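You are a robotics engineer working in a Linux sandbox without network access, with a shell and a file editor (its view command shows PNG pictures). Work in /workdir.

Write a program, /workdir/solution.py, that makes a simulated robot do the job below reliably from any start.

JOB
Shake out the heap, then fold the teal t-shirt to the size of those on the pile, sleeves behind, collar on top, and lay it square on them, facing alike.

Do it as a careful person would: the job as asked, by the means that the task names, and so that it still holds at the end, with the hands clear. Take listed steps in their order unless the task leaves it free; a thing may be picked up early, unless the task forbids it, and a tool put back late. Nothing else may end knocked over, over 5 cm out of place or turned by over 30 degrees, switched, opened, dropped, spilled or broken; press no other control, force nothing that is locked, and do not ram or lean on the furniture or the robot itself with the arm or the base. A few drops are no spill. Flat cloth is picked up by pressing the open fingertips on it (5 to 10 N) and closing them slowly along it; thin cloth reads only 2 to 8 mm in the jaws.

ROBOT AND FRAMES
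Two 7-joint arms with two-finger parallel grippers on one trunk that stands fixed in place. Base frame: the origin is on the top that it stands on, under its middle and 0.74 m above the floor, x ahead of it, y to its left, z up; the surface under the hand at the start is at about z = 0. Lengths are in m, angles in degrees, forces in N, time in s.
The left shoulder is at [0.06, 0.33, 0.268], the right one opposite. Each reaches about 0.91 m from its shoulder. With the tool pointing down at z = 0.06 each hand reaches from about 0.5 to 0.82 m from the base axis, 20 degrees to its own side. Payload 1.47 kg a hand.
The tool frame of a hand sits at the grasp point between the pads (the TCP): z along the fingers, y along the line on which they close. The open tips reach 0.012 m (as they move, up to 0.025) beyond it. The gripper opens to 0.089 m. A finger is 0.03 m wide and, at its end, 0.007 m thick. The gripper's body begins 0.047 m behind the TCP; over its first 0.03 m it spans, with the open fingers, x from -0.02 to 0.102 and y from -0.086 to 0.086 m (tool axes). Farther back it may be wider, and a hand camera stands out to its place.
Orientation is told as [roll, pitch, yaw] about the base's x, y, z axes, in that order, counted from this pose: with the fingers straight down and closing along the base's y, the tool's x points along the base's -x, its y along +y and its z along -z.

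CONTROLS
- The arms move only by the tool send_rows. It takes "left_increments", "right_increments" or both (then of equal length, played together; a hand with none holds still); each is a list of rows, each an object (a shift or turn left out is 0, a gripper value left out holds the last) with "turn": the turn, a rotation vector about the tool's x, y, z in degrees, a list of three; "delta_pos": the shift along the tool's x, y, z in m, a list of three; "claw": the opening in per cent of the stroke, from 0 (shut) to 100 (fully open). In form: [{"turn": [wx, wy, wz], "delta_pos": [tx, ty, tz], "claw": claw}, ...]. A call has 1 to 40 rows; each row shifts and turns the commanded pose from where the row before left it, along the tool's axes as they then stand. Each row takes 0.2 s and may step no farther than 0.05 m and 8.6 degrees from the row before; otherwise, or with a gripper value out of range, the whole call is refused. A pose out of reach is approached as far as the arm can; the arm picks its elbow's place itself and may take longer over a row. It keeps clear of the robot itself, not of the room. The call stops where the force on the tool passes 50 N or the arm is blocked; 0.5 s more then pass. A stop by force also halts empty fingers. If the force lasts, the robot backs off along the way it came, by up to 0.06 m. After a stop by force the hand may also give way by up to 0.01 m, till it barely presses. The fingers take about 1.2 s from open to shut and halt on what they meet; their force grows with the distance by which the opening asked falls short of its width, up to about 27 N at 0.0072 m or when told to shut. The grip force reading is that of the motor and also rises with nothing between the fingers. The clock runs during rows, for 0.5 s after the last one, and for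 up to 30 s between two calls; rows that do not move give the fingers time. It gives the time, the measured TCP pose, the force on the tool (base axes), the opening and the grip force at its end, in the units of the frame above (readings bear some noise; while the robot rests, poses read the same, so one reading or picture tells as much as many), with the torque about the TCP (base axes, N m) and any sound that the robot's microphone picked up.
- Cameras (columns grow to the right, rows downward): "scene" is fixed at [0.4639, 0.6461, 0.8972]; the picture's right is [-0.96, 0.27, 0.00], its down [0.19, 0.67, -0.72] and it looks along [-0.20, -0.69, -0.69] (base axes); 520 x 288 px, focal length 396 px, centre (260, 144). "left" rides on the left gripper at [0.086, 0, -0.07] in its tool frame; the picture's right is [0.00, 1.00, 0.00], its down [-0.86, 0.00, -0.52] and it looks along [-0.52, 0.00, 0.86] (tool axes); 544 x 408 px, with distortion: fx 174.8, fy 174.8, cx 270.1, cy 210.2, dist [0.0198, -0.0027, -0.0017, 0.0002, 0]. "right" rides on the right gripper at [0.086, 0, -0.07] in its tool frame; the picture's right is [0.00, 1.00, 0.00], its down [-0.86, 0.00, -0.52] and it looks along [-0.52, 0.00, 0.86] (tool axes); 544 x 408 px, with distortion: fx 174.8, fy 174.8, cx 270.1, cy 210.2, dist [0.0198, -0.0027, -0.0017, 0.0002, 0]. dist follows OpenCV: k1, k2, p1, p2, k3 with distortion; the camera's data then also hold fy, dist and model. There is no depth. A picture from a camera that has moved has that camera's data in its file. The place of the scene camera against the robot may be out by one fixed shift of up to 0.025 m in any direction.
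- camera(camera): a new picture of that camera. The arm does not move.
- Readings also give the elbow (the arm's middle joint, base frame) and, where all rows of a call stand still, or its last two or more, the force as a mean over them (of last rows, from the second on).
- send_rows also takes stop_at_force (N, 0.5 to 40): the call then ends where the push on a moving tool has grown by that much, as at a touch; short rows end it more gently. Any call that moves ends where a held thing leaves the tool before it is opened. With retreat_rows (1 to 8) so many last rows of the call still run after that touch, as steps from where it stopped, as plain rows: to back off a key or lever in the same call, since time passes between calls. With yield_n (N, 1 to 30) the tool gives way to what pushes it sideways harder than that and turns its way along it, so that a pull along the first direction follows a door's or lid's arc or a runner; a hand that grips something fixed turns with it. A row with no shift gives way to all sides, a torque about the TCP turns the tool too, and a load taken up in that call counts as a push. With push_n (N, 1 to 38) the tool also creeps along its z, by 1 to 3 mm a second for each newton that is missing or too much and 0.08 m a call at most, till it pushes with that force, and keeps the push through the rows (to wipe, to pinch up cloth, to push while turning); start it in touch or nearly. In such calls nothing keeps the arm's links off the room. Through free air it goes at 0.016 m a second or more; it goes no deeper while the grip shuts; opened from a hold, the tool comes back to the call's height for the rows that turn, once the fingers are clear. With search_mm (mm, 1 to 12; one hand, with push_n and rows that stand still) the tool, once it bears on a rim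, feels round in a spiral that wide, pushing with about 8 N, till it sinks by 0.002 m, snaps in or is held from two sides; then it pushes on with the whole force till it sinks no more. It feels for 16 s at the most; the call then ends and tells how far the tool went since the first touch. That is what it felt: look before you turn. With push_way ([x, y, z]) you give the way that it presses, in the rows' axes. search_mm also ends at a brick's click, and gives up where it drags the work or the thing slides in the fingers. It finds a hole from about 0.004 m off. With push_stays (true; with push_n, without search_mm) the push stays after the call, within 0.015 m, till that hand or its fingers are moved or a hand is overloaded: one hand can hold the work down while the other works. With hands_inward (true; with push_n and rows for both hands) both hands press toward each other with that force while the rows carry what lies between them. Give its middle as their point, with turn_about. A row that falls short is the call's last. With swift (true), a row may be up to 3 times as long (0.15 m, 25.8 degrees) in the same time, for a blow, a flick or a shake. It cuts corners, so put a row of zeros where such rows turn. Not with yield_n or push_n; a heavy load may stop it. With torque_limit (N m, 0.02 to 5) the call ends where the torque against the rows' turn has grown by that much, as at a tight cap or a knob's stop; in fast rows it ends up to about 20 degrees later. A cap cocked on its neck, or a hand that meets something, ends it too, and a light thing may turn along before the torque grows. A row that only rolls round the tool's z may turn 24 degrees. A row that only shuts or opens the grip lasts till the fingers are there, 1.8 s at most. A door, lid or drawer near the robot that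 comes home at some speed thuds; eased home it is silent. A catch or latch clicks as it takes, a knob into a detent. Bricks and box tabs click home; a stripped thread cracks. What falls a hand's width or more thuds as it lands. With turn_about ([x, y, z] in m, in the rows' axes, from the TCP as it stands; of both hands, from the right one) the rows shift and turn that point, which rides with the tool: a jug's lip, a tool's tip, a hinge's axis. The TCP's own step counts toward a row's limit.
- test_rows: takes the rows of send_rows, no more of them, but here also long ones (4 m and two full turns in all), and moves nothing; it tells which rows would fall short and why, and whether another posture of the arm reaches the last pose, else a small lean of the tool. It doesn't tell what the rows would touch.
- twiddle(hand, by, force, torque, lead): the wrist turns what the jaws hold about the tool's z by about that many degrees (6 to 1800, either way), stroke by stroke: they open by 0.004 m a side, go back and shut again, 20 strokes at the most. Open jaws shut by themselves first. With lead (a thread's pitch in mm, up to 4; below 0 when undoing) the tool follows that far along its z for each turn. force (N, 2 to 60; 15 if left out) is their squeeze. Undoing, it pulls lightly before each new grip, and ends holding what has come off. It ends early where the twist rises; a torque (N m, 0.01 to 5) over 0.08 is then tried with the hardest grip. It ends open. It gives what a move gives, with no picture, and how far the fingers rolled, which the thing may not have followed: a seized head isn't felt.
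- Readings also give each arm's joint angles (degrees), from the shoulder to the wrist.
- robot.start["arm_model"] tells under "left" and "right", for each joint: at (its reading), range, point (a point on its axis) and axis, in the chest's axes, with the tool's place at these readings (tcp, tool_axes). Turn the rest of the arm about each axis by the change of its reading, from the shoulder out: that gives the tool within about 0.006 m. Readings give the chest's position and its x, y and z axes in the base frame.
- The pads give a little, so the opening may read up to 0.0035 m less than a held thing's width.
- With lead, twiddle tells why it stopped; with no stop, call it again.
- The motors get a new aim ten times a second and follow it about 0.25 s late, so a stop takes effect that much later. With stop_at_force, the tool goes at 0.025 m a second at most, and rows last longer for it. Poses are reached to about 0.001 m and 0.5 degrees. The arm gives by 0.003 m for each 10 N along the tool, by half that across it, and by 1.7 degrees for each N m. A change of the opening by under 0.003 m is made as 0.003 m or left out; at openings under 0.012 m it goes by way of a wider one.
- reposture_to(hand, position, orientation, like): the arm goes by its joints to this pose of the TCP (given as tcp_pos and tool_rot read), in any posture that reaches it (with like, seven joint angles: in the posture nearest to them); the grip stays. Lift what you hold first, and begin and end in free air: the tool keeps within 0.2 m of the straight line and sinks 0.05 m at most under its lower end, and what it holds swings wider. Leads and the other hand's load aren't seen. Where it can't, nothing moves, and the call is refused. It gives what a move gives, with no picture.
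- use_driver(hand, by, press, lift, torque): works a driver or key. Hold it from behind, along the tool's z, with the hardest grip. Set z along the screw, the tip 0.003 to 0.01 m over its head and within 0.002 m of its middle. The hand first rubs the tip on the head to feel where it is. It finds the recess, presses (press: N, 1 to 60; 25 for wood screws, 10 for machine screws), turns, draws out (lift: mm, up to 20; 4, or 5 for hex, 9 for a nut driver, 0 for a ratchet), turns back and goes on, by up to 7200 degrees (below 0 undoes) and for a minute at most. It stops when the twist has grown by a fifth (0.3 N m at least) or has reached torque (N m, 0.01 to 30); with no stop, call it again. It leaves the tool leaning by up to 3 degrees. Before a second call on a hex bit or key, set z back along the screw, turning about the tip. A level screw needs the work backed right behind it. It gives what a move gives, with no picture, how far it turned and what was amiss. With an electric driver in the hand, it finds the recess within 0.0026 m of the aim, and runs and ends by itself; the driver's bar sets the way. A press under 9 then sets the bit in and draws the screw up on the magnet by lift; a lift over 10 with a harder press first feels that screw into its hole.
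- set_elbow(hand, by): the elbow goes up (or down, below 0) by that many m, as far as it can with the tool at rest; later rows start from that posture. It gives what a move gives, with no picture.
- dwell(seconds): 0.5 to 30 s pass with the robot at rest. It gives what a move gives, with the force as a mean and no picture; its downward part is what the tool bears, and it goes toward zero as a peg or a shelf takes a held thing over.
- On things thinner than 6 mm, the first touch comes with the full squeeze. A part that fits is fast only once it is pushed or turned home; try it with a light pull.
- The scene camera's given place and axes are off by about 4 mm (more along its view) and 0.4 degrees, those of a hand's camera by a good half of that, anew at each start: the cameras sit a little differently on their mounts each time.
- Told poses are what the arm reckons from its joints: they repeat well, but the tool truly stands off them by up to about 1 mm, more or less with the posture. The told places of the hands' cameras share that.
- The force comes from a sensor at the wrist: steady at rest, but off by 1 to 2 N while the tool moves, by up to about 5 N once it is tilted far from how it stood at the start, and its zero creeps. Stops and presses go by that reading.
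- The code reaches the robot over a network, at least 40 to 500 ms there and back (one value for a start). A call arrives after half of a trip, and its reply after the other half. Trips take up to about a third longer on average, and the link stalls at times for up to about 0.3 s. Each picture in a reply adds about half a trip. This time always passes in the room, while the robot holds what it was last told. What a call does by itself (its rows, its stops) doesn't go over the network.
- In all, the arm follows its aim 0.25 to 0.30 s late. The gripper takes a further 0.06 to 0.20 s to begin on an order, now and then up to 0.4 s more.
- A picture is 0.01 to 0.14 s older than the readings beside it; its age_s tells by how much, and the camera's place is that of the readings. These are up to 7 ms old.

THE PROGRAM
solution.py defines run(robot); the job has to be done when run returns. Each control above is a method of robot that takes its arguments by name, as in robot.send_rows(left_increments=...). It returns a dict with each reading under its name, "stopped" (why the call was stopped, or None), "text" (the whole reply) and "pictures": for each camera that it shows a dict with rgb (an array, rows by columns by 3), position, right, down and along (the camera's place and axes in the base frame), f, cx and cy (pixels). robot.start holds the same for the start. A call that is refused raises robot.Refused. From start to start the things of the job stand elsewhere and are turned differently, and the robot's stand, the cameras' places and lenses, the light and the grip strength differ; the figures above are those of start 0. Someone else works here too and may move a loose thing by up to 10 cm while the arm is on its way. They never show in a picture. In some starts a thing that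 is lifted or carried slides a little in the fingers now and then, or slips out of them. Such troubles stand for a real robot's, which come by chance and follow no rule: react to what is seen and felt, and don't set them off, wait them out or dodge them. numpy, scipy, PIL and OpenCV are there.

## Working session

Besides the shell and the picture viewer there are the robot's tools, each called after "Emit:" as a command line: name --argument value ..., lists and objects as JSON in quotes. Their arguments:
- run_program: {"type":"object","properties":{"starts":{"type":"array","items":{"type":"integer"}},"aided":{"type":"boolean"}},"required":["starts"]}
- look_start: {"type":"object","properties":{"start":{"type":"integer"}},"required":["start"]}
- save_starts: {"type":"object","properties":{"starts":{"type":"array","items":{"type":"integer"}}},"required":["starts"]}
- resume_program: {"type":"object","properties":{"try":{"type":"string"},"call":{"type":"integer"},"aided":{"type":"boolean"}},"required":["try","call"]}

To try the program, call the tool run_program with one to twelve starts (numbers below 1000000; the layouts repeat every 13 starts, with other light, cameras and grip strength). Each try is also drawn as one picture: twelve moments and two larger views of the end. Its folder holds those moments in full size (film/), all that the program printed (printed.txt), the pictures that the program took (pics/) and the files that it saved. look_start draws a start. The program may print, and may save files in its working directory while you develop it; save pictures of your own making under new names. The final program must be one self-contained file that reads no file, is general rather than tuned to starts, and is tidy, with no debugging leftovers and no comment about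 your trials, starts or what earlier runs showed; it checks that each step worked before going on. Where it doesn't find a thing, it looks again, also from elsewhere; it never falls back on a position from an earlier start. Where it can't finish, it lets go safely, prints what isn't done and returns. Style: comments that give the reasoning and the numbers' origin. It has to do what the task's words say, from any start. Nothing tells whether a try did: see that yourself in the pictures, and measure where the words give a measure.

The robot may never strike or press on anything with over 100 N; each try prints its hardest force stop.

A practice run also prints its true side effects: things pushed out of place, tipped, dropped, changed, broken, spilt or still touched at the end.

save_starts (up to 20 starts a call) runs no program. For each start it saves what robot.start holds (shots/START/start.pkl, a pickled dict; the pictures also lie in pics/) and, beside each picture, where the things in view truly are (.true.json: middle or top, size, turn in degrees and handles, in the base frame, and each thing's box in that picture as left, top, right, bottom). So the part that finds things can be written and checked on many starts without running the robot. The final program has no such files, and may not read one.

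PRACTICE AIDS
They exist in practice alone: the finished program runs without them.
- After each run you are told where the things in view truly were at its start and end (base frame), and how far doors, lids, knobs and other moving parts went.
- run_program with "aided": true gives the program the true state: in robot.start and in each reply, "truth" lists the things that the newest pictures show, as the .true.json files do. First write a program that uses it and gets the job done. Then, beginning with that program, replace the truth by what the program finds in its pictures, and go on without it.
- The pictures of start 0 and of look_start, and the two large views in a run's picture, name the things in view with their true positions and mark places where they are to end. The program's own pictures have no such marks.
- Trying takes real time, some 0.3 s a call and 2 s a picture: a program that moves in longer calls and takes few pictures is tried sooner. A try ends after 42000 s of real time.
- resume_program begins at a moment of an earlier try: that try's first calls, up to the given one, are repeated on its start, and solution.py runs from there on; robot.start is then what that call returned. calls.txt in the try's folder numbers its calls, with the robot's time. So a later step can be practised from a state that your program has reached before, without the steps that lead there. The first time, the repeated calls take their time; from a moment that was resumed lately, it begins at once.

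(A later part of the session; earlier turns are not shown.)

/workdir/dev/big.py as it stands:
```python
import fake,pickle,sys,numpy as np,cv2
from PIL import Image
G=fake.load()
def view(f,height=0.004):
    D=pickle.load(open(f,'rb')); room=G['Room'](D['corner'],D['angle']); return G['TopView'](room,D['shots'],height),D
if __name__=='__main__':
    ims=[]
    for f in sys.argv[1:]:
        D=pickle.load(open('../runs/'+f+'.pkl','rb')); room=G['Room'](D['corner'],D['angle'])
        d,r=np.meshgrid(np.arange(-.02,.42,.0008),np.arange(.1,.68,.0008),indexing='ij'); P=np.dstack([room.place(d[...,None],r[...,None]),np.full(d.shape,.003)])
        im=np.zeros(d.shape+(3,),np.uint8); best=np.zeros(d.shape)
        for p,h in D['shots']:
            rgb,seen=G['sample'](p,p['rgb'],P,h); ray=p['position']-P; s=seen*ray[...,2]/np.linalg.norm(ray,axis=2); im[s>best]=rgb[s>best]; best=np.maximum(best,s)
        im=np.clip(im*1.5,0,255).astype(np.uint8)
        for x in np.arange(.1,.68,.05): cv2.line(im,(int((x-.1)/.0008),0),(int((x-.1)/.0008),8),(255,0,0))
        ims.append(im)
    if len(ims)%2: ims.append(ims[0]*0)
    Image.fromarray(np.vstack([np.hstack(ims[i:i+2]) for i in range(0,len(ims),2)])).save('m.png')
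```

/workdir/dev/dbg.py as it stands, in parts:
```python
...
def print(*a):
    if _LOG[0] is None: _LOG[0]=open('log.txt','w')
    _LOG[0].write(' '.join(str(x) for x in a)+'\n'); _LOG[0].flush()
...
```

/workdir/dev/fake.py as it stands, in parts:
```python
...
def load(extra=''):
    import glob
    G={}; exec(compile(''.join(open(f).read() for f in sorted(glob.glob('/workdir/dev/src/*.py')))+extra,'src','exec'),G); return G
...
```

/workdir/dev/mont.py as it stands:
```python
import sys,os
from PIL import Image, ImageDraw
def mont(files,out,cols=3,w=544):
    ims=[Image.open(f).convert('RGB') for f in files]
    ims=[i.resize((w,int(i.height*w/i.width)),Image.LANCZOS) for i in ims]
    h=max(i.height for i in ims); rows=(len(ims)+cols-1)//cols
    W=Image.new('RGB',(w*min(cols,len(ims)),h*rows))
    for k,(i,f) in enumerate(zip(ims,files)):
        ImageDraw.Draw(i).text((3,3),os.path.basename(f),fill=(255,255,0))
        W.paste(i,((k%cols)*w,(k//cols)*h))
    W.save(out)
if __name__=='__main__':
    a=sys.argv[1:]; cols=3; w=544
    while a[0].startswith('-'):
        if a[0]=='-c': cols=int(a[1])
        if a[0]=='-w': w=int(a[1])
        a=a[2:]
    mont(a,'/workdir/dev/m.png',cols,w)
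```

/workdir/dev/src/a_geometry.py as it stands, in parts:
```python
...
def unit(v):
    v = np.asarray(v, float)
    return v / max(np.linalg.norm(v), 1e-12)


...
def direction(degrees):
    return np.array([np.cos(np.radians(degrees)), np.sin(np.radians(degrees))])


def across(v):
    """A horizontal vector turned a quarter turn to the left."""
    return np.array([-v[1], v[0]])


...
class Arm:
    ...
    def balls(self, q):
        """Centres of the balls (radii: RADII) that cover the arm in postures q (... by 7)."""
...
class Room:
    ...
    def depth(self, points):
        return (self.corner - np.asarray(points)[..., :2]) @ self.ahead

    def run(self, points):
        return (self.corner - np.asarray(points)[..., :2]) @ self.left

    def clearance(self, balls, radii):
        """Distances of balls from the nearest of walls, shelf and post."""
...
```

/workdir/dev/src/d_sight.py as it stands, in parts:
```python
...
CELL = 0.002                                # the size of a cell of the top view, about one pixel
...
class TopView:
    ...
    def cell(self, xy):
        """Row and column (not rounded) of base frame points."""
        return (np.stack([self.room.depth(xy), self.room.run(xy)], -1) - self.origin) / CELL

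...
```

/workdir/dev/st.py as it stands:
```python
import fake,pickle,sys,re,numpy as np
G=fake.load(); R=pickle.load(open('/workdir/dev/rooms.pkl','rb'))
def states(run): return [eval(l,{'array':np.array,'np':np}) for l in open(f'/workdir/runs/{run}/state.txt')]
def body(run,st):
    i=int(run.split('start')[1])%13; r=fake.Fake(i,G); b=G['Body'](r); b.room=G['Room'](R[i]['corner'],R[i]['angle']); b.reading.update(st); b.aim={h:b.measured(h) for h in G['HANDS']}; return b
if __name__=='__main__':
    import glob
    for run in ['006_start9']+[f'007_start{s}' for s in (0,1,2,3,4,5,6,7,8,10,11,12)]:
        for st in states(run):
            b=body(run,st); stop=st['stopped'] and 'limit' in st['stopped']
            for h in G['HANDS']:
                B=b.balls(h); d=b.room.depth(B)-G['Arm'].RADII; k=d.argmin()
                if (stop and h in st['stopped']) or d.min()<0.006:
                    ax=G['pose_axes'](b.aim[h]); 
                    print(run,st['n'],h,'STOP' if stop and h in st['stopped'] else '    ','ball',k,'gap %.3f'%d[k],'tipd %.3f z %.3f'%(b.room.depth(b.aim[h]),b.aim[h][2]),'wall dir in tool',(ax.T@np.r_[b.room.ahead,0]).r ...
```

View /workdir/dev/m.png

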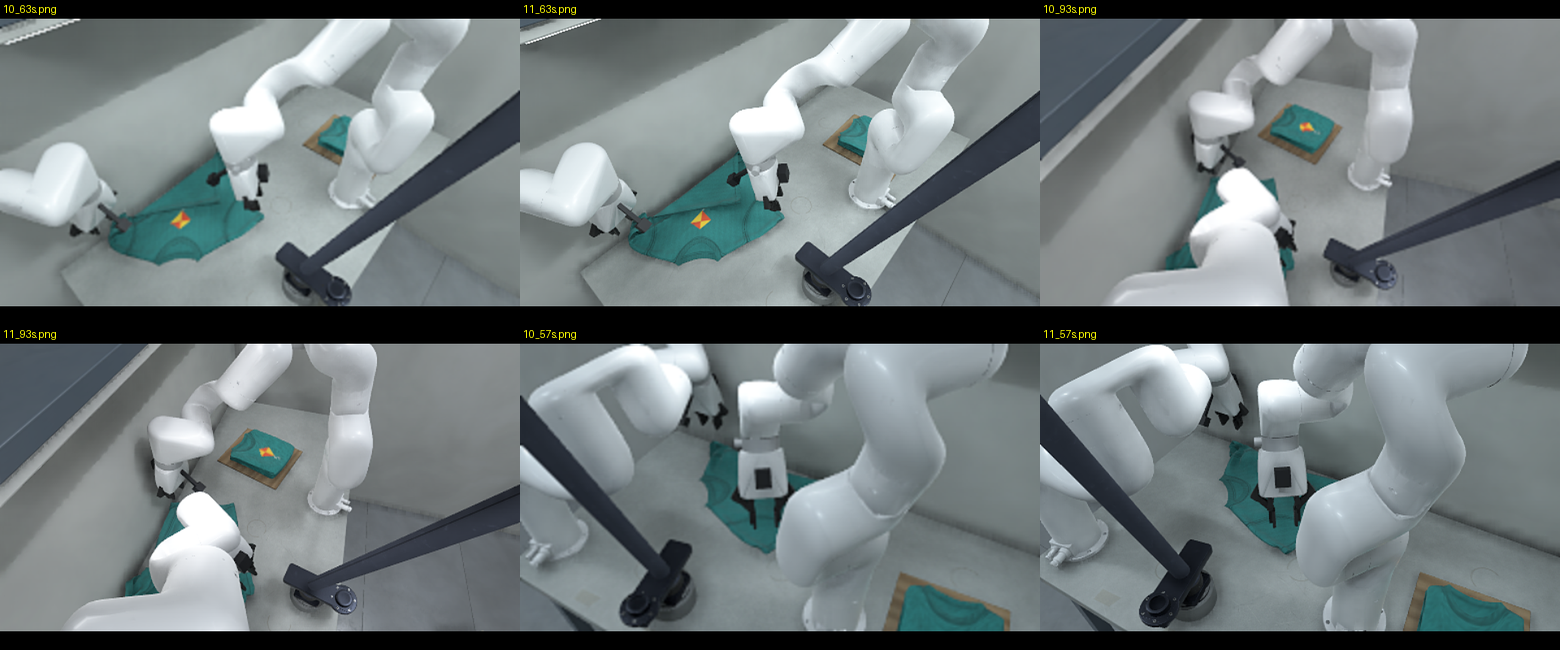

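```bash
cd /workdir/dev; cut -c1-200 ../runs/007_start6/log.txt | head -32; tail -5 ../runs/007_start6/printed.txt; python - <<'E'
import st,numpy as np
G=st.G
for s in st.states('007_start6')[:14]:
    b=st.body('007_start6',s)
    for h in G['HANDS']:
        B=b.balls(h); R=G['Arm'].RADII; d=b.room.depth(B)-R; c=b.room.clearance(B,R); sw=1.2-b.room.run(B)-R
        print(s['n'],h,'wall %d %.3f'%(d.argmin(),d.min()),'any %d %.3f'%(c.argmin(),c.min()),'side %.3f'%sw.min(),s[h+'_joint angles'],end=' | ')
    print()
E
python mont.py -c 3 -w 520 ../runs/007_start6/film/0[1-6]*.png
```

```text
room [0.40056575 0.46712212] 11.25
[1] t=2.9 real=5 | L [0.149, 0.069, 0.281] F[-0.3, 0.3, 0.2] g40.1 | R [0.295, -0.336, 0.268] F[0.5, -0.5, 0.7] g40.1
[2] cam left
[3] cam right
    view v01_survey
   hang plan [0.044 0.203] 0.019 17.1 cpu 0.6
[4] t=6.0 real=23 | L [0.053, 0.19, 0.044] F[-1.3, 0.4, -0.1] g50.0
[5] t=11.2 real=145 | L [0.047, 0.199, 0.031] F[-1.6, -0.1, 8.1] g4.4
[6] t=16.2 real=261 | L [0.347, -0.13, 0.501] F[-2.5, 0.6, 1.3] g4.0
    hung corners [[0.398, -0.18, 0.025], [0.334, -0.182, 0.184], [0.359, -0.156, 0.49], [0.345, -0.166, 0.036]] neck [0.372, -0.06, 0.264] open 0.11 top 0.502
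[7] t=18.5 real=313 | L [0.347, -0.131, 0.502] F[-2.7, 0.5, 1.3] g4.0
    shaken corners [[0.389, -0.166, 0.02], [0.339, -0.155, 0.18], [0.359, -0.157, 0.491], [0.381, -0.128, 0.035]] neck [0.346, -0.078, 0.258] open 0.09 top 0.503
[8] t=21.9 real=419 | L [0.287, 0.32, 0.052] F[-2.1, 1.4, 2.9] g3.6
    trailed corners [[0.396, -0.067, 0.002], [0.3, 0.087, 0.006], [0.3, 0.349, 0.044], [0.372, -0.031, 0.001]] neck [0.353, 0.207, 0.002] open 0.37 top 0.064
[9] t=24.7 real=515 | R [0.185, -0.045, 0.282] F[-0.4, -0.1, 0.1] g40.1
[10] cam right
    view v02_tip
length 0.4143110317529769
   spread plan 0.39 0.0 25.8 cpu 1.9
[11] t=29.3 real=656 | L [0.287, 0.32, 0.052] F[-2.2, 1.9, 2.8] g3.6 | R [0.393, -0.053, 0.039] F[-0.1, 0.2, 0.1] g40.1
[12] t=33.6 real=784 | R [0.394, -0.055, 0.028] F[-1.4, -0.3, 7.3] g4.0
[13] t=36.8 real=864 | L [0.079, 0.213, 0.419] F[-3.2, 0.2, -3.0] g3.2 | R [0.134, -0.194, 0.431] F[0.1, -0.3, -0.9] g3.6
    lifted corners [[0.139, -0.198, 0.402], [0.11, -0.049, 0.214], [0.059, 0.207, 0.392], [0.118, -0.121, 0.099]] neck [0.115, 0.124, 0.176] open 0.19 top 0.434
[14] t=38.9 real=914 | L [0.072, 0.245, 0.419] F[-3.3, -0.6, -2.9] g3.2 | R [0.141, -0.228, 0.435] F[-0.5, 0.6, -0.1] g3.6
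    stretched 0.481 corners [[0.146, -0.232, 0.407], [0.124, -0.033, 0.235], [0.052, 0.239, 0.392], [0.114, -0.118, 0.116]] neck [0.098, 0.131, 0.186] open 0.13 top 0.438
[15] t=40.7 real=960 | L [0.074, 0.235, 0.419] F[-3.1, 0.1, -3.0] g3.2 | R [0.139, -0.217, 0.436] F[-0.4, 0.0, -0.1] g3.6
    shaken corners [[0.144, -0.221, 0.407], [0.113, -0.039, 0.216], [0.054, 0.229, 0.392], [0.084, -0.123, 0.111]] neck [0.078, 0.128, 0.182] open 0.17 top 0.439
[16] t=46.0 real=1075 | L [0.398, 0.294, 0.036] F[-0.6, 1.3, 2.9] g3.2 | R [0.479, -0.134, 0.031] F[-0.6, -0.3, 2.3] g3.6
    laid corners [[0.498, -0.151, 0.014], [0.332, 0.002, 0.001], [0.418, 0.291, 0.007], [0.187, -0.089, 0.006]] neck [0.238, 0.168, 0.002] open 0.56 top 0.033
[17] t=47.4 real=1103 | L [0.399, 0.295, 0.036] F[-0.1, 0.4, 5.1] g40.1 | R [0.48, -0.134, 0.033] F[0.0, -0.8, 4.4] g40.5
[18] t=51.3 real=1131 | L [0.283, 0.288, 0.267] F[-0.3, -0.1, 0.3] g40.1 | R [0.374, -0.198, 0.268] F[-0.3, 0.6, -0.1] g39.5
[19] cam left
1 left wall 6 0.046 any 6 0.046 side 0.751 [-30.7, 56.3, 129.0, 129.3, -32.1, 104.7, -145.2] | 1 right wall 20 0.197 any 14 0.102 side 0.371 [-17.5, -60.3, 31.3, 154.1, -0.7, 76.7, 79.5] | 
4 left wall 6 0.048 any 6 0.048 side 0.809 [-30.7, 48.6, 94.6, 163.5, -36.9, 71.1, -129.6] | 4 right wall 20 0.196 any 14 0.102 side 0.372 [-17.5, -60.2, 31.3, 154.0, -0.7, 76.6, 79.5] | 
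5 left wall 6 0.048 any 6 0.048 side 0.819 [-29.8, 47.8, 91.3, 165.5, -39.4, 67.7, -128.9] | 5 right wall 20 0.196 any 14 0.102 side 0.372 [-17.5, -60.2, 31.3, 154.0, -0.7, 76.7, 79.5] | 
6 left wall 7 0.046 any 7 0.046 side 0.605 [-47.3, 56.4, 115.6, 132.9, -15.1, -1.7, -94.5] | 6 right wall 20 0.196 any 14 0.102 side 0.372 [-17.5, -60.2, 31.3, 154.0, -0.7, 76.7, 79.6] | 
7 left wall 7 0.046 any 7 0.046 side 0.604 [-47.2, 56.5, 115.6, 132.7, -14.7, -1.3, -95.2] | 7 right wall 20 0.196 any 14 0.102 side 0.372 [-17.5, -60.2, 31.3, 154.0, -0.7, 76.7, 79.6] | 
8 left wall 12 0.093 any 6 0.036 side 0.818 [-106.2, -12.5, 148.7, 153.2, -38.4, 67.2, -77.7] | 8 right wall 20 0.196 any 14 0.102 side 0.372 [-17.5, -60.2, 31.3, 154.0, -0.7, 76.6, 79.6] | 
9 left wall 12 0.094 any 6 0.037 side 0.817 [-106.0, -12.5, 148.8, 153.2, -38.4, 67.2, -77.6] | 9 right wall 21 0.225 any 14 0.113 side 0.366 [26.6, -51.1, 35.9, 143.9, 18.9, 70.9, 37.5] | 
11 left wall 12 0.094 any 6 0.037 side 0.817 [-106.0, -12.5, 148.8, 153.2, -38.4, 67.2, -77.6] | 11 right wall 19 0.047 any 19 0.047 side 0.423 [22.7, 16.8, 21.0, 130.9, -26.0, 41.4, -45.1] | 
12 left wall 12 0.093 any 6 0.037 side 0.817 [-106.0, -12.5, 148.7, 153.2, -38.4, 67.2, -77.6] | 12 right wall 19 0.046 any 19 0.046 side 0.424 [22.8, 18.3, 20.3, 131.1, -27.4, 39.8, -44.0] | 
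13 left wall 12 0.069 any 7 0.035 side 0.921 [-102.1, 49.9, 141.7, 134.8, 29.9, 123.7, -135.3] | 13 right wall 19 0.327 any 14 0.085 side 0.287 [39.8, -56.1, 7.4, 123.0, 6.4, 113.0, -58.2] | 
14 left wall 12 0.068 any 13 0.044 side 0.955 [-105.2, 55.2, 141.5, 136.4, 28.5, 127.3, -133.4] | 14 right wall 19 0.326 any 14 0.085 side 0.277 [40.3, -58.6, 3.4, 123.0, 3.0, 115.6, -61.2] | 
15 left wall 12 0.069 any 13 0.044 side 0.944 [-104.7, 53.3, 141.9, 136.0, 28.9, 126.3, -134.3] | 15 right wall 19 0.326 any 14 0.085 side 0.280 [40.3, -57.6, 4.6, 122.6, 4.1, 114.9, -60.2] | 
16 left wall 19 0.000 any 19 0.000 side 0.917 [-79.9, 37.1, 92.4, 158.8, -95.0, 59.4, -156.4] | 16 right wall 19 0.000 any 19 0.000 side 0.425 [33.1, 23.2, 8.2, 129.3, -70.3, 51.6, -6.2] | 
17 left wall 19 -0.000 any 19 -0.000 side 0.917 [-80.2, 37.1, 92.5, 158.8, -95.1, 59.3, -156.5] | 17 right wall 19 -0.000 any 19 -0.000 side 0.425 [33.4, 23.2, 8.2, 129.2, -70.5, 52.2, -6.1] | 
```

View /workdir/dev/m.png

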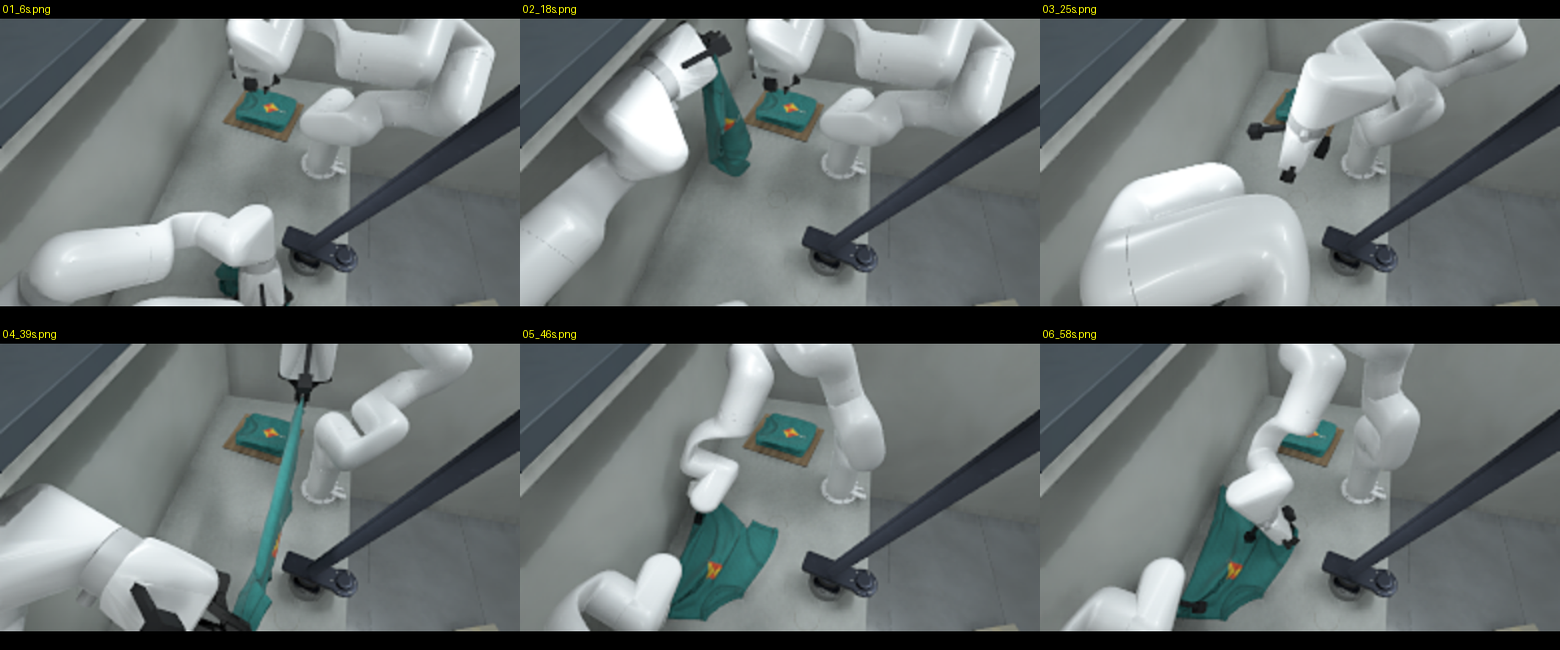

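```bash
cd /workdir/dev; python - <<'E'
import st,numpy as np,pickle
G=st.G
print(pickle.load(open('../shots/6/start.pkl','rb'))['left_joint angles'])
for s in st.states('007_start6')[:12]:
    b=st.body('007_start6',s); h='left'; B=b.balls(h); r=b.room
    e=np.array(s['left_elbow'])
    print(s['n'],'elbow d%.3f r%.3f z%.3f'%(r.depth(e),r.run(e),e[2]),' '.join('%d:(%.3f %.2f %.2f)'%(k,r.depth(B[k]),r.run(B[k]),B[k,2]) for k in (4,5,6,7,8,12)), s['left_tool_rot'])
# minimal wall gap of links in all other runs
for run in ['006_start9']+[f'007_start{s}' for s in (0,1,2,3,4,5,7,8,10,11,12)]:
    best=(9,)
    for s in st.states(run):
        b=st.body(run,s)
        for h in G['HANDS']:
            B=b.balls(h); d=(b.room.depth(B)-G['Arm'].RADII)[:11]; best=min(best,(round(float(d.min()),3),int(d.argmin()),h,s['n'],round(float(B[d.argmin(),2]),2)))
    print(run,best)
E
grep -n -i "wall" ../runs/007_start6/*.txt | grep -v WHY | cut -c1-200 | head; head -30 ../runs/007_start6/calls.txt | cut -c1-160
```

```text
[-23.6, 34.7, 96.6, 93.2, -34.5, 91.1, -106.4]
1 elbow d0.134 r0.031 z0.458 4:(0.169 0.01 0.38) 5:(0.134 0.03 0.46) 6:(0.101 0.06 0.42) 7:(0.114 0.09 0.52) 8:(0.157 0.16 0.52) 12:(0.229 0.38 0.53) [-0.3, 14.2, -78.9]
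4 elbow d0.139 r0.045 z0.465 4:(0.186 0.01 0.40) 5:(0.139 0.05 0.47) 6:(0.103 0.04 0.42) 7:(0.127 0.13 0.46) 8:(0.174 0.17 0.41) 12:(0.257 0.31 0.24) [0.0, 35.8, -60.5]
5 elbow d0.139 r0.049 z0.466 4:(0.187 0.01 0.41) 5:(0.139 0.05 0.47) 6:(0.103 0.04 0.43) 7:(0.127 0.13 0.45) 8:(0.175 0.17 0.40) 12:(0.260 0.30 0.23) [-0.1, 35.8, -60.2]
6 elbow d0.145 r-0.030 z0.449 4:(0.194 -0.04 0.38) 5:(0.146 -0.03 0.45) 6:(0.109 -0.03 0.41) 7:(0.098 0.03 0.49) 8:(0.115 0.10 0.49) 12:(0.111 0.33 0.43) [-84.1, 29.3, 2.9]
7 elbow d0.145 r-0.030 z0.449 4:(0.193 -0.04 0.38) 5:(0.145 -0.03 0.45) 6:(0.109 -0.03 0.41) 7:(0.098 0.03 0.49) 8:(0.114 0.10 0.49) 12:(0.110 0.33 0.43) [-84.1, 29.0, 2.6]
8 elbow d0.325 r0.172 z0.544 4:(0.340 0.11 0.49) 5:(0.324 0.17 0.54) 6:(0.280 0.14 0.55) 7:(0.273 0.24 0.53) 8:(0.253 0.25 0.45) 12:(0.138 0.29 0.25) [56.0, -25.4, 15.7]
9 elbow d0.325 r0.173 z0.544 4:(0.340 0.11 0.49) 5:(0.325 0.17 0.54) 6:(0.280 0.14 0.55) 7:(0.273 0.24 0.53) 8:(0.254 0.25 0.45) 12:(0.139 0.29 0.25) [56.1, -25.5, 15.6]
11 elbow d0.325 r0.173 z0.544 4:(0.340 0.11 0.49) 5:(0.325 0.17 0.54) 6:(0.280 0.14 0.55) 7:(0.273 0.24 0.53) 8:(0.254 0.25 0.45) 12:(0.139 0.29 0.25) [56.1, -25.5, 15.6]
12 elbow d0.325 r0.173 z0.544 4:(0.340 0.11 0.49) 5:(0.325 0.17 0.54) 6:(0.280 0.14 0.55) 7:(0.273 0.24 0.53) 8:(0.254 0.25 0.45) 12:(0.138 0.29 0.25) [56.1, -25.5, 15.6]
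13 elbow d0.332 r-0.130 z0.488 4:(0.348 -0.12 0.41) 5:(0.331 -0.13 0.49) 6:(0.288 -0.15 0.46) 7:(0.279 -0.11 0.56) 8:(0.243 -0.04 0.55) 12:(0.114 0.14 0.49) [-42.1, 55.2, -48.2]
14 elbow d0.343 r-0.151 z0.469 4:(0.358 -0.13 0.39) 5:(0.343 -0.15 0.47) 6:(0.301 -0.17 0.44) 7:(0.289 -0.14 0.54) 8:(0.251 -0.07 0.54) 12:(0.113 0.11 0.49) [-42.0, 55.2, -48.0]
15 elbow d0.341 r-0.144 z0.476 4:(0.356 -0.12 0.39) 5:(0.341 -0.14 0.48) 6:(0.299 -0.17 0.45) 7:(0.288 -0.13 0.54) 8:(0.250 -0.06 0.54) 12:(0.114 0.12 0.49) [-41.8, 55.2, -47.9]
006_start9 (0.109, 10, 'left', 9, 0.35)
007_start0 (0.119, 7, 'right', 23, 0.44)
007_start1 (0.112, 10, 'right', 40, 0.31)
007_start2 (0.113, 10, 'left', 22, 0.38)
007_start3 (0.099, 10, 'left', 22, 0.3)
007_start4 (0.123, 10, 'right', 28, 0.35)
007_start5 (0.095, 10, 'right', 24, 0.3)
007_start7 (0.108, 10, 'right', 39, 0.31)
007_start8 (0.12, 10, 'right', 13, 0.34)
007_start10 (0.112, 10, 'left', 8, 0.38)
007_start11 (0.118, 10, 'left', 8, 0.34)
007_start12 (0.118, 10, 'left', 23, 0.34)
1 2.9 s send_rows
2 3.0 s camera
3 3.1 s camera
4 6.0 s send_rows
5 11.2 s send_rows
6 16.2 s send_rows
7 18.5 s send_rows
8 21.9 s send_rows
9 24.7 s send_rows
10 24.8 s camera
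11 29.3 s send_rows
12 33.6 s send_rows
13 36.8 s send_rows
14 38.9 s send_rows
15 40.7 s send_rows
16 46.0 s send_rows
17 47.4 s send_rows
18 51.3 s send_rows
19 51.4 s camera
20 51.7 s camera
21 53.0 s reposture_to
22 57.9 s send_rows
23 58.9 s send_rows
24 62.4 s send_rows
25 65.6 s send_rows
26 67.5 s send_rows
27 69.3 s send_rows
28 74.3 s send_rows
29 75.8 s send_rows
30 78.5 s send_rows
```

```bash
cd /workdir
cd dev; cat > src/f_shirt.py <<'E'


# ---------------------------------------------------------------- the shirt's shape

class Outline:
    """The outline of the flat shirt, as measured in top views: x across from its middle, y down
    from the collar's tips. Each stretch is named after the part that it bounds."""

    HALF = [("collar", 0, 0.012), ("collar", 0.033, 0.009), ("collar", 0.052, 0.0),
            ("shoulder", 0.066, 0.013), ("sleeve", 0.136, 0.042), ("sleeve", 0.195, 0.072),
            ("sleeve", 0.247, 0.106), ("sleeve", 0.203, 0.188), ("side", 0.163, 0.180),
            ("side", 0.154, 0.26), ("hem", 0.150, 0.42), (None, 0, 0.42)]
    LENGTH, HALF_WIDTH = 0.42, 0.152

    def __init__(self):
        points, normals, names = [], [], []
        for (name, *a), (_, *b) in zip(self.HALF, self.HALF[1:]):
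            step = np.subtract(b, a)
            count = max(1, round(np.linalg.norm(step) / 0.008))
            points += [a + step * (k + 0.5) / count for k in range(count)]
            normals += [-across(unit(step))] * count
            names += [name] * count
        self.points = np.vstack([points, np.multiply(points, [-1, 1])])
        self.normals = np.vstack([normals, np.multiply(normals, [-1, 1])])
        self.names = np.array(names * 2)

    def top_edge(self, x):
        """y of the shoulder line at x."""
        return np.interp(abs(x), *np.array([p[1:] for p in self.HALF[:7]]).T)


OUTLINE = Outline()


class Frame:
    """Axes on the table for a flat thing: y runs along down, x a quarter turn to its right.

    So on a shirt that lies face down, x points to its wearer's left."""

    def __init__(self, origin, down):
        self.origin, self.down = np.asarray(origin, float), unit(down)
        self.side = -across(self.down)

    def at(self, x, y):
        return self.origin + np.multiply.outer(x, self.side) + np.multiply.outer(y, self.down)

    def local(self, points):
        return (points - self.origin) @ np.array([self.side, self.down]).T


class Cloth:
    """The shirt's silhouette in a top view."""

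    def __init__(self, view, mask):
        self.view, self.mask = view, mask
        self.points = view.xy[mask]
        self.area = mask.sum() * CELL ** 2
        self.centre = self.points.mean(0)
        self.print_shows = (mask & (view.warm > 0.55)).sum() * CELL ** 2 > 1e-4
        inside, outside = ndimage.distance_transform_edt(mask), ndimage.distance_transform_edt(~mask)
        self.distance = ndimage.gaussian_filter((outside - inside + mask - 0.5) * CELL, 1.0)
        by_depth, by_run = np.gradient(ndimage.gaussian_filter(self.distance, 1.5), CELL)
        self.outward = -by_depth[..., None] * view.room.ahead - by_run[..., None] * view.room.left
        self.rim = mask & (inside < 1.2)

    def tip_near(self, point):
        """Where to pinch the tip at a point of the rim, and the way that it points."""
        away = np.linalg.norm(self.points - point, axis=1)
        grasp = self.points[away < 0.028].mean(0)
        return grasp, unit(grasp - self.points[away < 0.07].mean(0))

    def farthest(self, way):
        reach = self.points @ way
        return self.points[reach > reach.max() - 0.004].mean(0)

    def sharpest(self, count=6):
        """Points of the rim with the least cloth around them: most often sleeves and corners."""
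        around = ndimage.gaussian_filter(self.mask.astype(np.float32), 0.022 / CELL)[self.rim]
        found = []
        for point in self.view.xy[self.rim][np.argsort(around)]:
            if len(found) < count and all(np.linalg.norm(point - other) > 0.05 for other in found):
                found.append(point)
        return found

    def agreement(self, placings, slack):
        """How well each point of the outline meets the rim (0 to 1), for placings (n by 3: the
        collar's place and the heading toward the hem)."""
        down = direction(placings[:, 2]).T
        axes = np.stack([-across(down.T).T, down], 1)
        points = placings[:, None, :2] + OUTLINE.points @ axes
        facing = (self.view.at(self.outward, points) * (OUTLINE.normals @ axes)).sum(-1)
        return np.exp(-(self.view.at(self.distance, points) / slack) ** 2) * np.clip((facing - 0.6) / 0.3, 0, 1)

    def match(self, weights):
        """Lays the outline on the silhouette so that most of it meets the rim, even where only
        a part of the shirt lies flat. weights count by the parts' names.

        Gives the shirt's frame and the share that meets of each part, by name and side."""
        weight = np.array([weights.get(name, 1.0) for name in OUTLINE.names])
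        rim, outward = self.view.xy[self.rim][::3], self.outward[self.rim][::3]
        facing = np.degrees(np.arctan2(outward[:, 1], outward[:, 0]))
        # The middle of the collar, or else of the hem, is tried at each point of the rim.
        placings = []
        for turn in range(-20, 21, 5):
            placings.append(np.column_stack([rim + 0.012 * direction(facing + turn).T, facing + turn + 180]))
            placings.append(np.column_stack([rim - OUTLINE.LENGTH * direction(facing + turn).T, facing + turn]))
        placings = np.vstack(placings)
        steps = np.stack(np.meshgrid(*[[-1, 0, 1]] * 3), -1).reshape(-1, 3) * [1, 1, 250]
        for keep, step, slack in ((40, 0.006, 0.012), (20, 0.004, 0.009), (10, 0.002, 0.007), (4, 0.001, 0.007)):
            best = placings[np.argsort(self.agreement(placings, slack) @ weight)[-keep:]]
            placings = (best[:, None] + step * steps).reshape(-1, 3)
        best = placings[np.argmax(self.agreement(placings, 0.007) @ weight)]
        meets = self.agreement(best[None], 0.010)[0]
        shares = {(name, side): meets[(OUTLINE.names == name) & (OUTLINE.points[:, 0] * side > 0)].mean()
                  for name in set(OUTLINE.names) for side in (-1, 1)}
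        return Frame(best[:2], direction(best[2])), shares
E
cat > t10.py <<'E'
import big,glob,numpy as np,cv2,time,sys
from PIL import Image
from scipy import ndimage
G=big.G; ims=[]; res=[]
for f in sorted(glob.glob('../runs/007_start*/v0*_spread.pkl')+glob.glob('../runs/007_start*/v0*_flat.pkl')):
    v,D=big.view(f); m=(v.least_teal>0.33)&(v.room.run(v.xy)<0.66); m=ndimage.binary_fill_holes(G['largest_part'](ndimage.binary_opening(m)))
    t=time.time(); c=G['Cloth'](v,m); F,sh=c.match({'collar':3,'shoulder':2,'side':.5,'hem':.5}); O=G['OUTLINE']
    P=F.at(*O.points.T); n=F.local(np.array(D['truth']['neck'][:2]))
    print(f[12:-4],'t%.2f'%(time.time()-t),'A%.3f'%c.area,'print',int(c.print_shows),'neck',n.round(3),' '.join('%s %.2f %.2f'%(k[:4],sh[k,-1],sh[k,1]) for k in('collar','shoulder','sleeve','side','hem')))
    if sh['collar',1]+sh['collar',-1]>1.4: res.append(v.at(c.distance,P))
    im=v.rgb.copy()
    for p in P: cv2.circle(im,tuple(np.rint(v.cell(p)[::-1]).astype(int)),1,(255,0,0),-1)
    ims.append(cv2.resize(im[:260,40:400],None,fx=.7,fy=.7,interpolation=cv2.INTER_AREA))
while len(ims)%6: ims.append(ims[0]*0)
Image.fromarray(np.vstack([np.hstack(ims[i:i+6]) for i in range(0,len(ims),6)])).save('m.png')
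R=np.array(res); R=np.vstack([R[:,:R.shape[1]//2],R[:,R.shape[1]//2:]]); R[np.abs(R)>.012]=np.nan
print([(round(float(p[0]),3),round(float(p[1]),3),round(float(x)*1000,1)) for p,x in list(zip(O.points,np.nanmedian(R,0)))[:80:2]])
E
python t10.py 2>&1 | grep -v Warn
```

```text
  print([(round(float(p[0]),3),round(float(p[1]),3),round(float(x)*1000,1)) for p,x in list(zip(O.points,np.nanmedian(R,0)))[:80:2]])
start0/v03_spread t0.26 A0.055 print 0 neck [-0.034  0.139] coll 0.65 0.75 shou 0.97 0.10 slee 0.10 0.00 side 0.00 0.19 hem 0.00 0.00
start0/v04_flat t0.25 A0.072 print 1 neck [0.002 0.002] coll 0.92 0.96 shou 0.35 0.89 slee 0.06 0.13 side 0.00 0.00 hem 0.00 0.00
start1/v05_spread t0.28 A0.086 print 1 neck [0.001 0.011] coll 0.95 0.95 shou 0.99 0.95 slee 0.89 0.19 side 0.58 0.00 hem 0.00 0.00
start1/v06_spread t0.29 A0.090 print 0 neck [0.101 0.106] coll 0.56 0.90 shou 0.78 0.28 slee 0.00 0.13 side 0.00 0.00 hem 0.00 0.00
start1/v07_flat t0.25 A0.101 print 1 neck [-0.006  0.007] coll 0.86 0.86 shou 0.52 0.73 slee 0.00 0.16 side 0.36 0.35 hem 0.00 0.00
start10/v03_spread t0.22 A0.046 print 0 neck [-0.188  0.12 ] coll 0.86 0.94 shou 0.35 0.04 slee 0.06 0.00 side 0.00 0.00 hem 0.00 0.00
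start10/v04_spread t0.25 A0.100 print 1 neck [-0.     0.005] coll 0.95 0.95 shou 0.34 0.99 slee 0.00 0.67 side 0.02 0.15 hem 0.00 0.01
start11/v03_spread t0.26 A0.084 print 1 neck [-0.002  0.01 ] coll 0.96 0.96 shou 0.96 0.98 slee 0.04 0.86 side 0.00 0.59 hem 0.00 0.08
start12/v03_spread t0.25 A0.092 print 1 neck [-0.002  0.011] coll 0.91 0.92 shou 0.97 0.98 slee 0.14 0.87 side 0.00 0.36 hem 0.00 0.07
start12/v04_spread t0.30 A0.104 print 0 neck [-0.077  0.133] coll 0.81 0.80 shou 0.20 0.24 slee 0.00 0.00 side 0.78 0.49 hem 0.00 0.00
start2/v03_spread t0.26 A0.097 print 1 neck [0.    0.014] coll 0.92 0.94 shou 0.84 0.99 slee 0.26 0.84 side 0.00 0.39 hem 0.00 0.00
start3/v03_spread t0.28 A0.079 print 1 neck [-0.003  0.006] coll 0.89 0.95 shou 0.99 0.60 slee 0.22 0.05 side 0.00 0.52 hem 0.00 0.00
start3/v04_spread t0.26 A0.093 print 0 neck [-0.058  0.161] coll 0.68 0.87 shou 0.16 0.38 slee 0.00 0.00 side 0.28 0.52 hem 0.00 0.00
start3/v05_flat t0.26 A0.100 print 1 neck [-0.004  0.014] coll 0.70 0.79 shou 0.80 0.90 slee 0.10 0.14 side 0.33 0.01 hem 0.00 0.00
start4/v03_spread t0.23 A0.055 print 0 neck [-0.055  0.212] coll 0.89 0.68 shou 0.87 0.00 slee 0.61 0.00 side 0.11 0.00 hem 0.01 0.00
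start5/v03_spread t0.24 A0.060 print 0 neck [0.155 0.141] coll 0.86 0.72 shou 0.38 0.79 slee 0.00 0.25 side 0.00 0.11 hem 0.00 0.00
start5/v04_flat t0.25 A0.049 print 0 neck [0.053 0.094] coll 0.66 0.89 shou 0.64 0.67 slee 0.00 0.00 side 0.00 0.00 hem 0.00 0.00
start6/v03_spread t0.27 A0.082 print 1 neck [-0.002  0.008] coll 0.96 0.96 shou 0.72 0.96 slee 0.16 0.82 side 0.00 0.36 hem 0.00 0.07
start6/v04_spread t0.27 A0.093 print 0 neck [-0.026  0.192] coll 0.50 0.89 shou 0.91 0.03 slee 0.34 0.00 side 0.00 0.00 hem 0.00 0.00
start6/v05_flat t0.24 A0.095 print 1 neck [-0.     0.005] coll 0.96 0.68 shou 0.79 0.96 slee 0.03 0.05 side 0.00 0.08 hem 0.00 0.00
start7/v03_spread t0.26 A0.084 print 1 neck [-0.004  0.015] coll 0.91 0.93 shou 0.98 0.70 slee 0.09 0.77 side 0.00 0.33 hem 0.00 0.04
start7/v04_spread t0.27 A0.091 print 0 neck [-0.065  0.134] coll 0.73 0.78 shou 0.49 0.07 slee 0.00 0.00 side 0.82 0.00 hem 0.00 0.00
start7/v05_flat t0.19 A0.104 print 1 neck [-0.002  0.006] coll 0.86 0.93 shou 0.40 0.80 slee 0.00 0.11 side 0.30 0.53 hem 0.00 0.00
start8/v03_spread t0.18 A0.095 print 1 neck [0.002 0.021] coll 0.92 0.90 shou 0.95 0.90 slee 0.23 0.78 side 0.00 0.08 hem 0.00 0.00
start8/v04_spread t0.21 A0.107 print 0 neck [-0.078  0.14 ] coll 0.76 0.58 shou 0.03 0.76 slee 0.00 0.01 side 0.81 0.58 hem 0.00 0.00
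start8/v05_flat t0.30 A0.104 print 1 neck [-0.112  0.04 ] coll 0.91 0.57 shou 0.51 0.74 slee 0.65 0.00 side 0.23 0.02 hem 0.00 0.00
[(0.004, 0.012, 0.5), (0.021, 0.01, 0.8), (0.036, 0.007, 0.4), (0.049, 0.001, 1.1), (0.062, 0.01, -0.8), (0.078, 0.018, -1.1), (0.093, 0.024, -0.9), (0.109, 0.031, -0.7), (0.124, 0.037, -0.4), (0.14, 0.044, -0.0), (0.154, 0.051, -1.2), (0.169, 0.059, -1.0), (0.184, 0.066, 1.0), (0.198, 0.074, 0.9), (0.211, 0.083, 0.9), (0.224, 0.091, 2.7), (0.237, 0.1, 3.0), (0.245, 0.109, 2.2), (0.238, 0.123, -2.5), (0.231, 0.137, -2.0), (0.223, 0.15, -1.4), (0.216, 0.164, 1.1), (0.209, 0.178, 3.1), (0.199, 0.187, 2.8), (0.183, 0.184, 0.3), (0.167, 0.181, 3.0), (0.162, 0.192, 0.4), (0.16, 0.208, 0.5), (0.158, 0.224, 1.1), (0.156, 0.24, 0.1), (0.154, 0.256, 0.3), (0.154, 0.272, -2.0), (0.153, 0.288, 1.8), (0.153, 0.304, 1.5), (0.152, 0.32, -0.6), (0.152, 0.336, -1.0), (0.152, 0.352, -1.9), (0.151, 0.368, -1.5), (0.151, 0.384, -5.3), (0.15, 0.4, 2.0)]
```

View /workdir/dev/m.png

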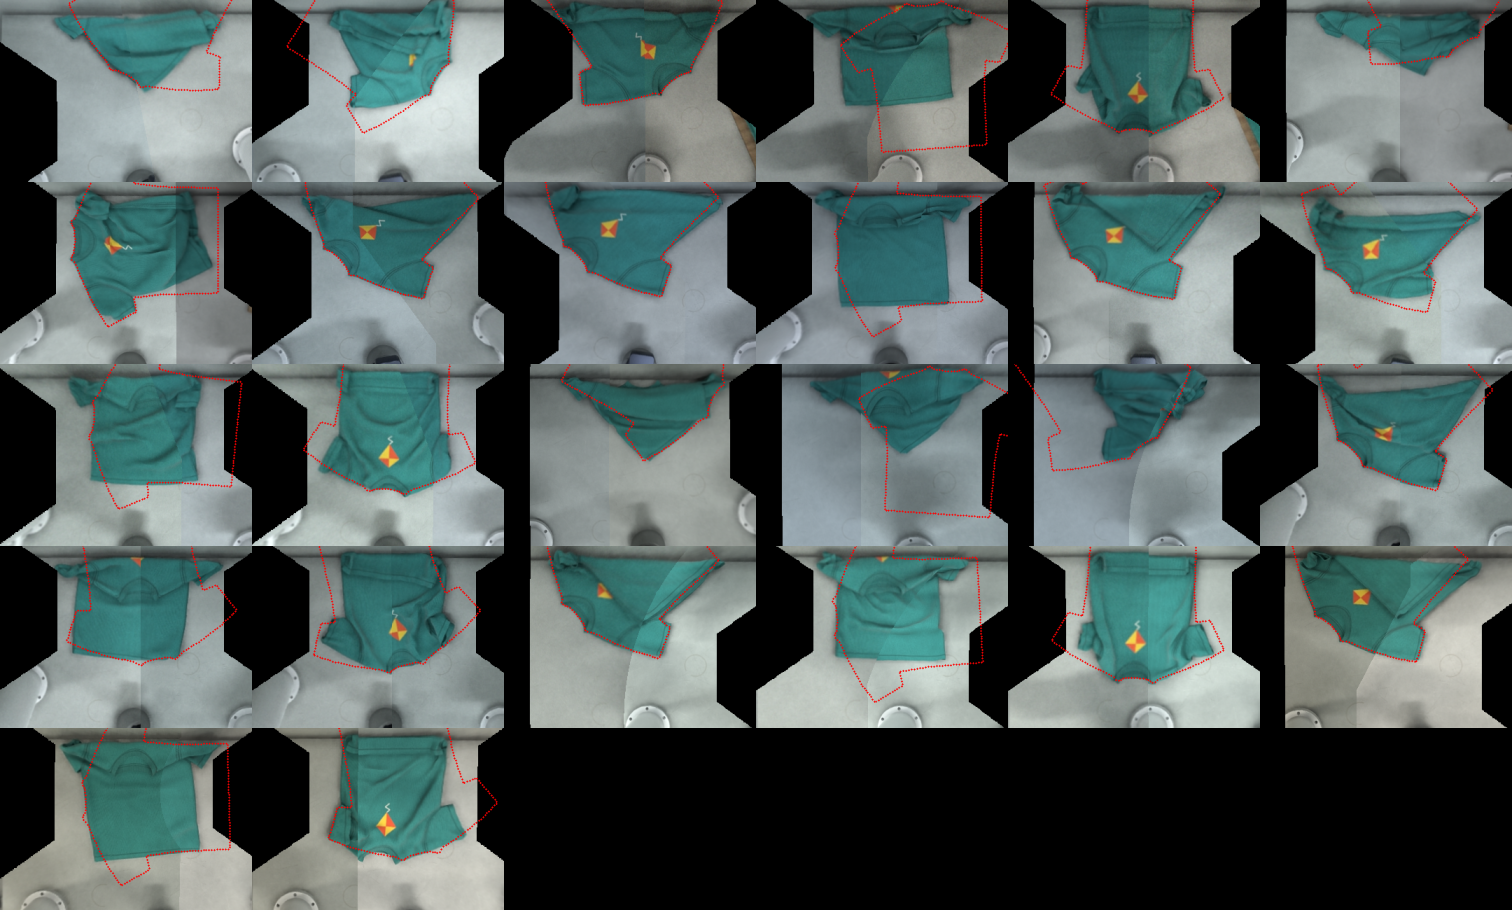

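```bash
cd /workdir/dev; cat > t11.py <<'E'
import big,glob,numpy as np,cv2,pickle
from PIL import Image
G=big.G; R=pickle.load(open('rooms.pkl','rb')); ims=[]
for s in (0,1,2,3,4,5,6,7,8,10,11,12):
    D=pickle.load(open(f'../runs/007_start{s}/v01_survey.pkl','rb')); room=G['Room'](D['corner'],D['angle'])
    v=G['TopView'](room,D['shots'][1:],0.05)
    if s==0: print(R[s]['T'])
    ims.append(v.rgb[20:340,330:630]); print(s,D['shots'][1][0]['position'])
Image.fromarray(np.vstack([np.hstack(ims[i:i+4]) for i in range(0,len(ims),4)])).save('m.png')
E
python t11.py
```

```text
{'teal t-shirt0.032': {'name': 'teal t-shirt', 'centre': [0.168, 0.09, 0.032], 'corners': [[0.063, 0.128, 0.005], [0.223, -0.018, 0.004], [0.269, 0.071, 0.011], [0.137, 0.211, 0.012]], 'top_z': 0.108, 'own_corners': [[0.254, 0.09, 0.002], [0.175, 0.084, 0.001], [0.137, 0.195, 0.001], [0.211, 0.007, 0.001]], 'lies_open': 0.2, 'neck': [0.084, 0.132, 0.002], 'box': [290, -3, 434, 84]}}
0 [ 0.1582 -0.5329  0.3694]
1 [ 0.2862 -0.0597  0.2991]
2 [ 0.2462 -0.417   0.3691]
3 [ 0.3219 -0.3658  0.3691]
4 [ 0.1571 -0.5269  0.3692]
5 [ 0.2423 -0.0717  0.3691]
6 [ 0.3034 -0.3781  0.3693]
7 [ 0.274  -0.0793  0.2993]
8 [ 0.2622 -0.3657  0.3688]
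10 [ 0.3344 -0.3784  0.3693]
11 [ 0.1269 -0.5672  0.3682]
12 [ 0.2929 -0.3876  0.3688]
```

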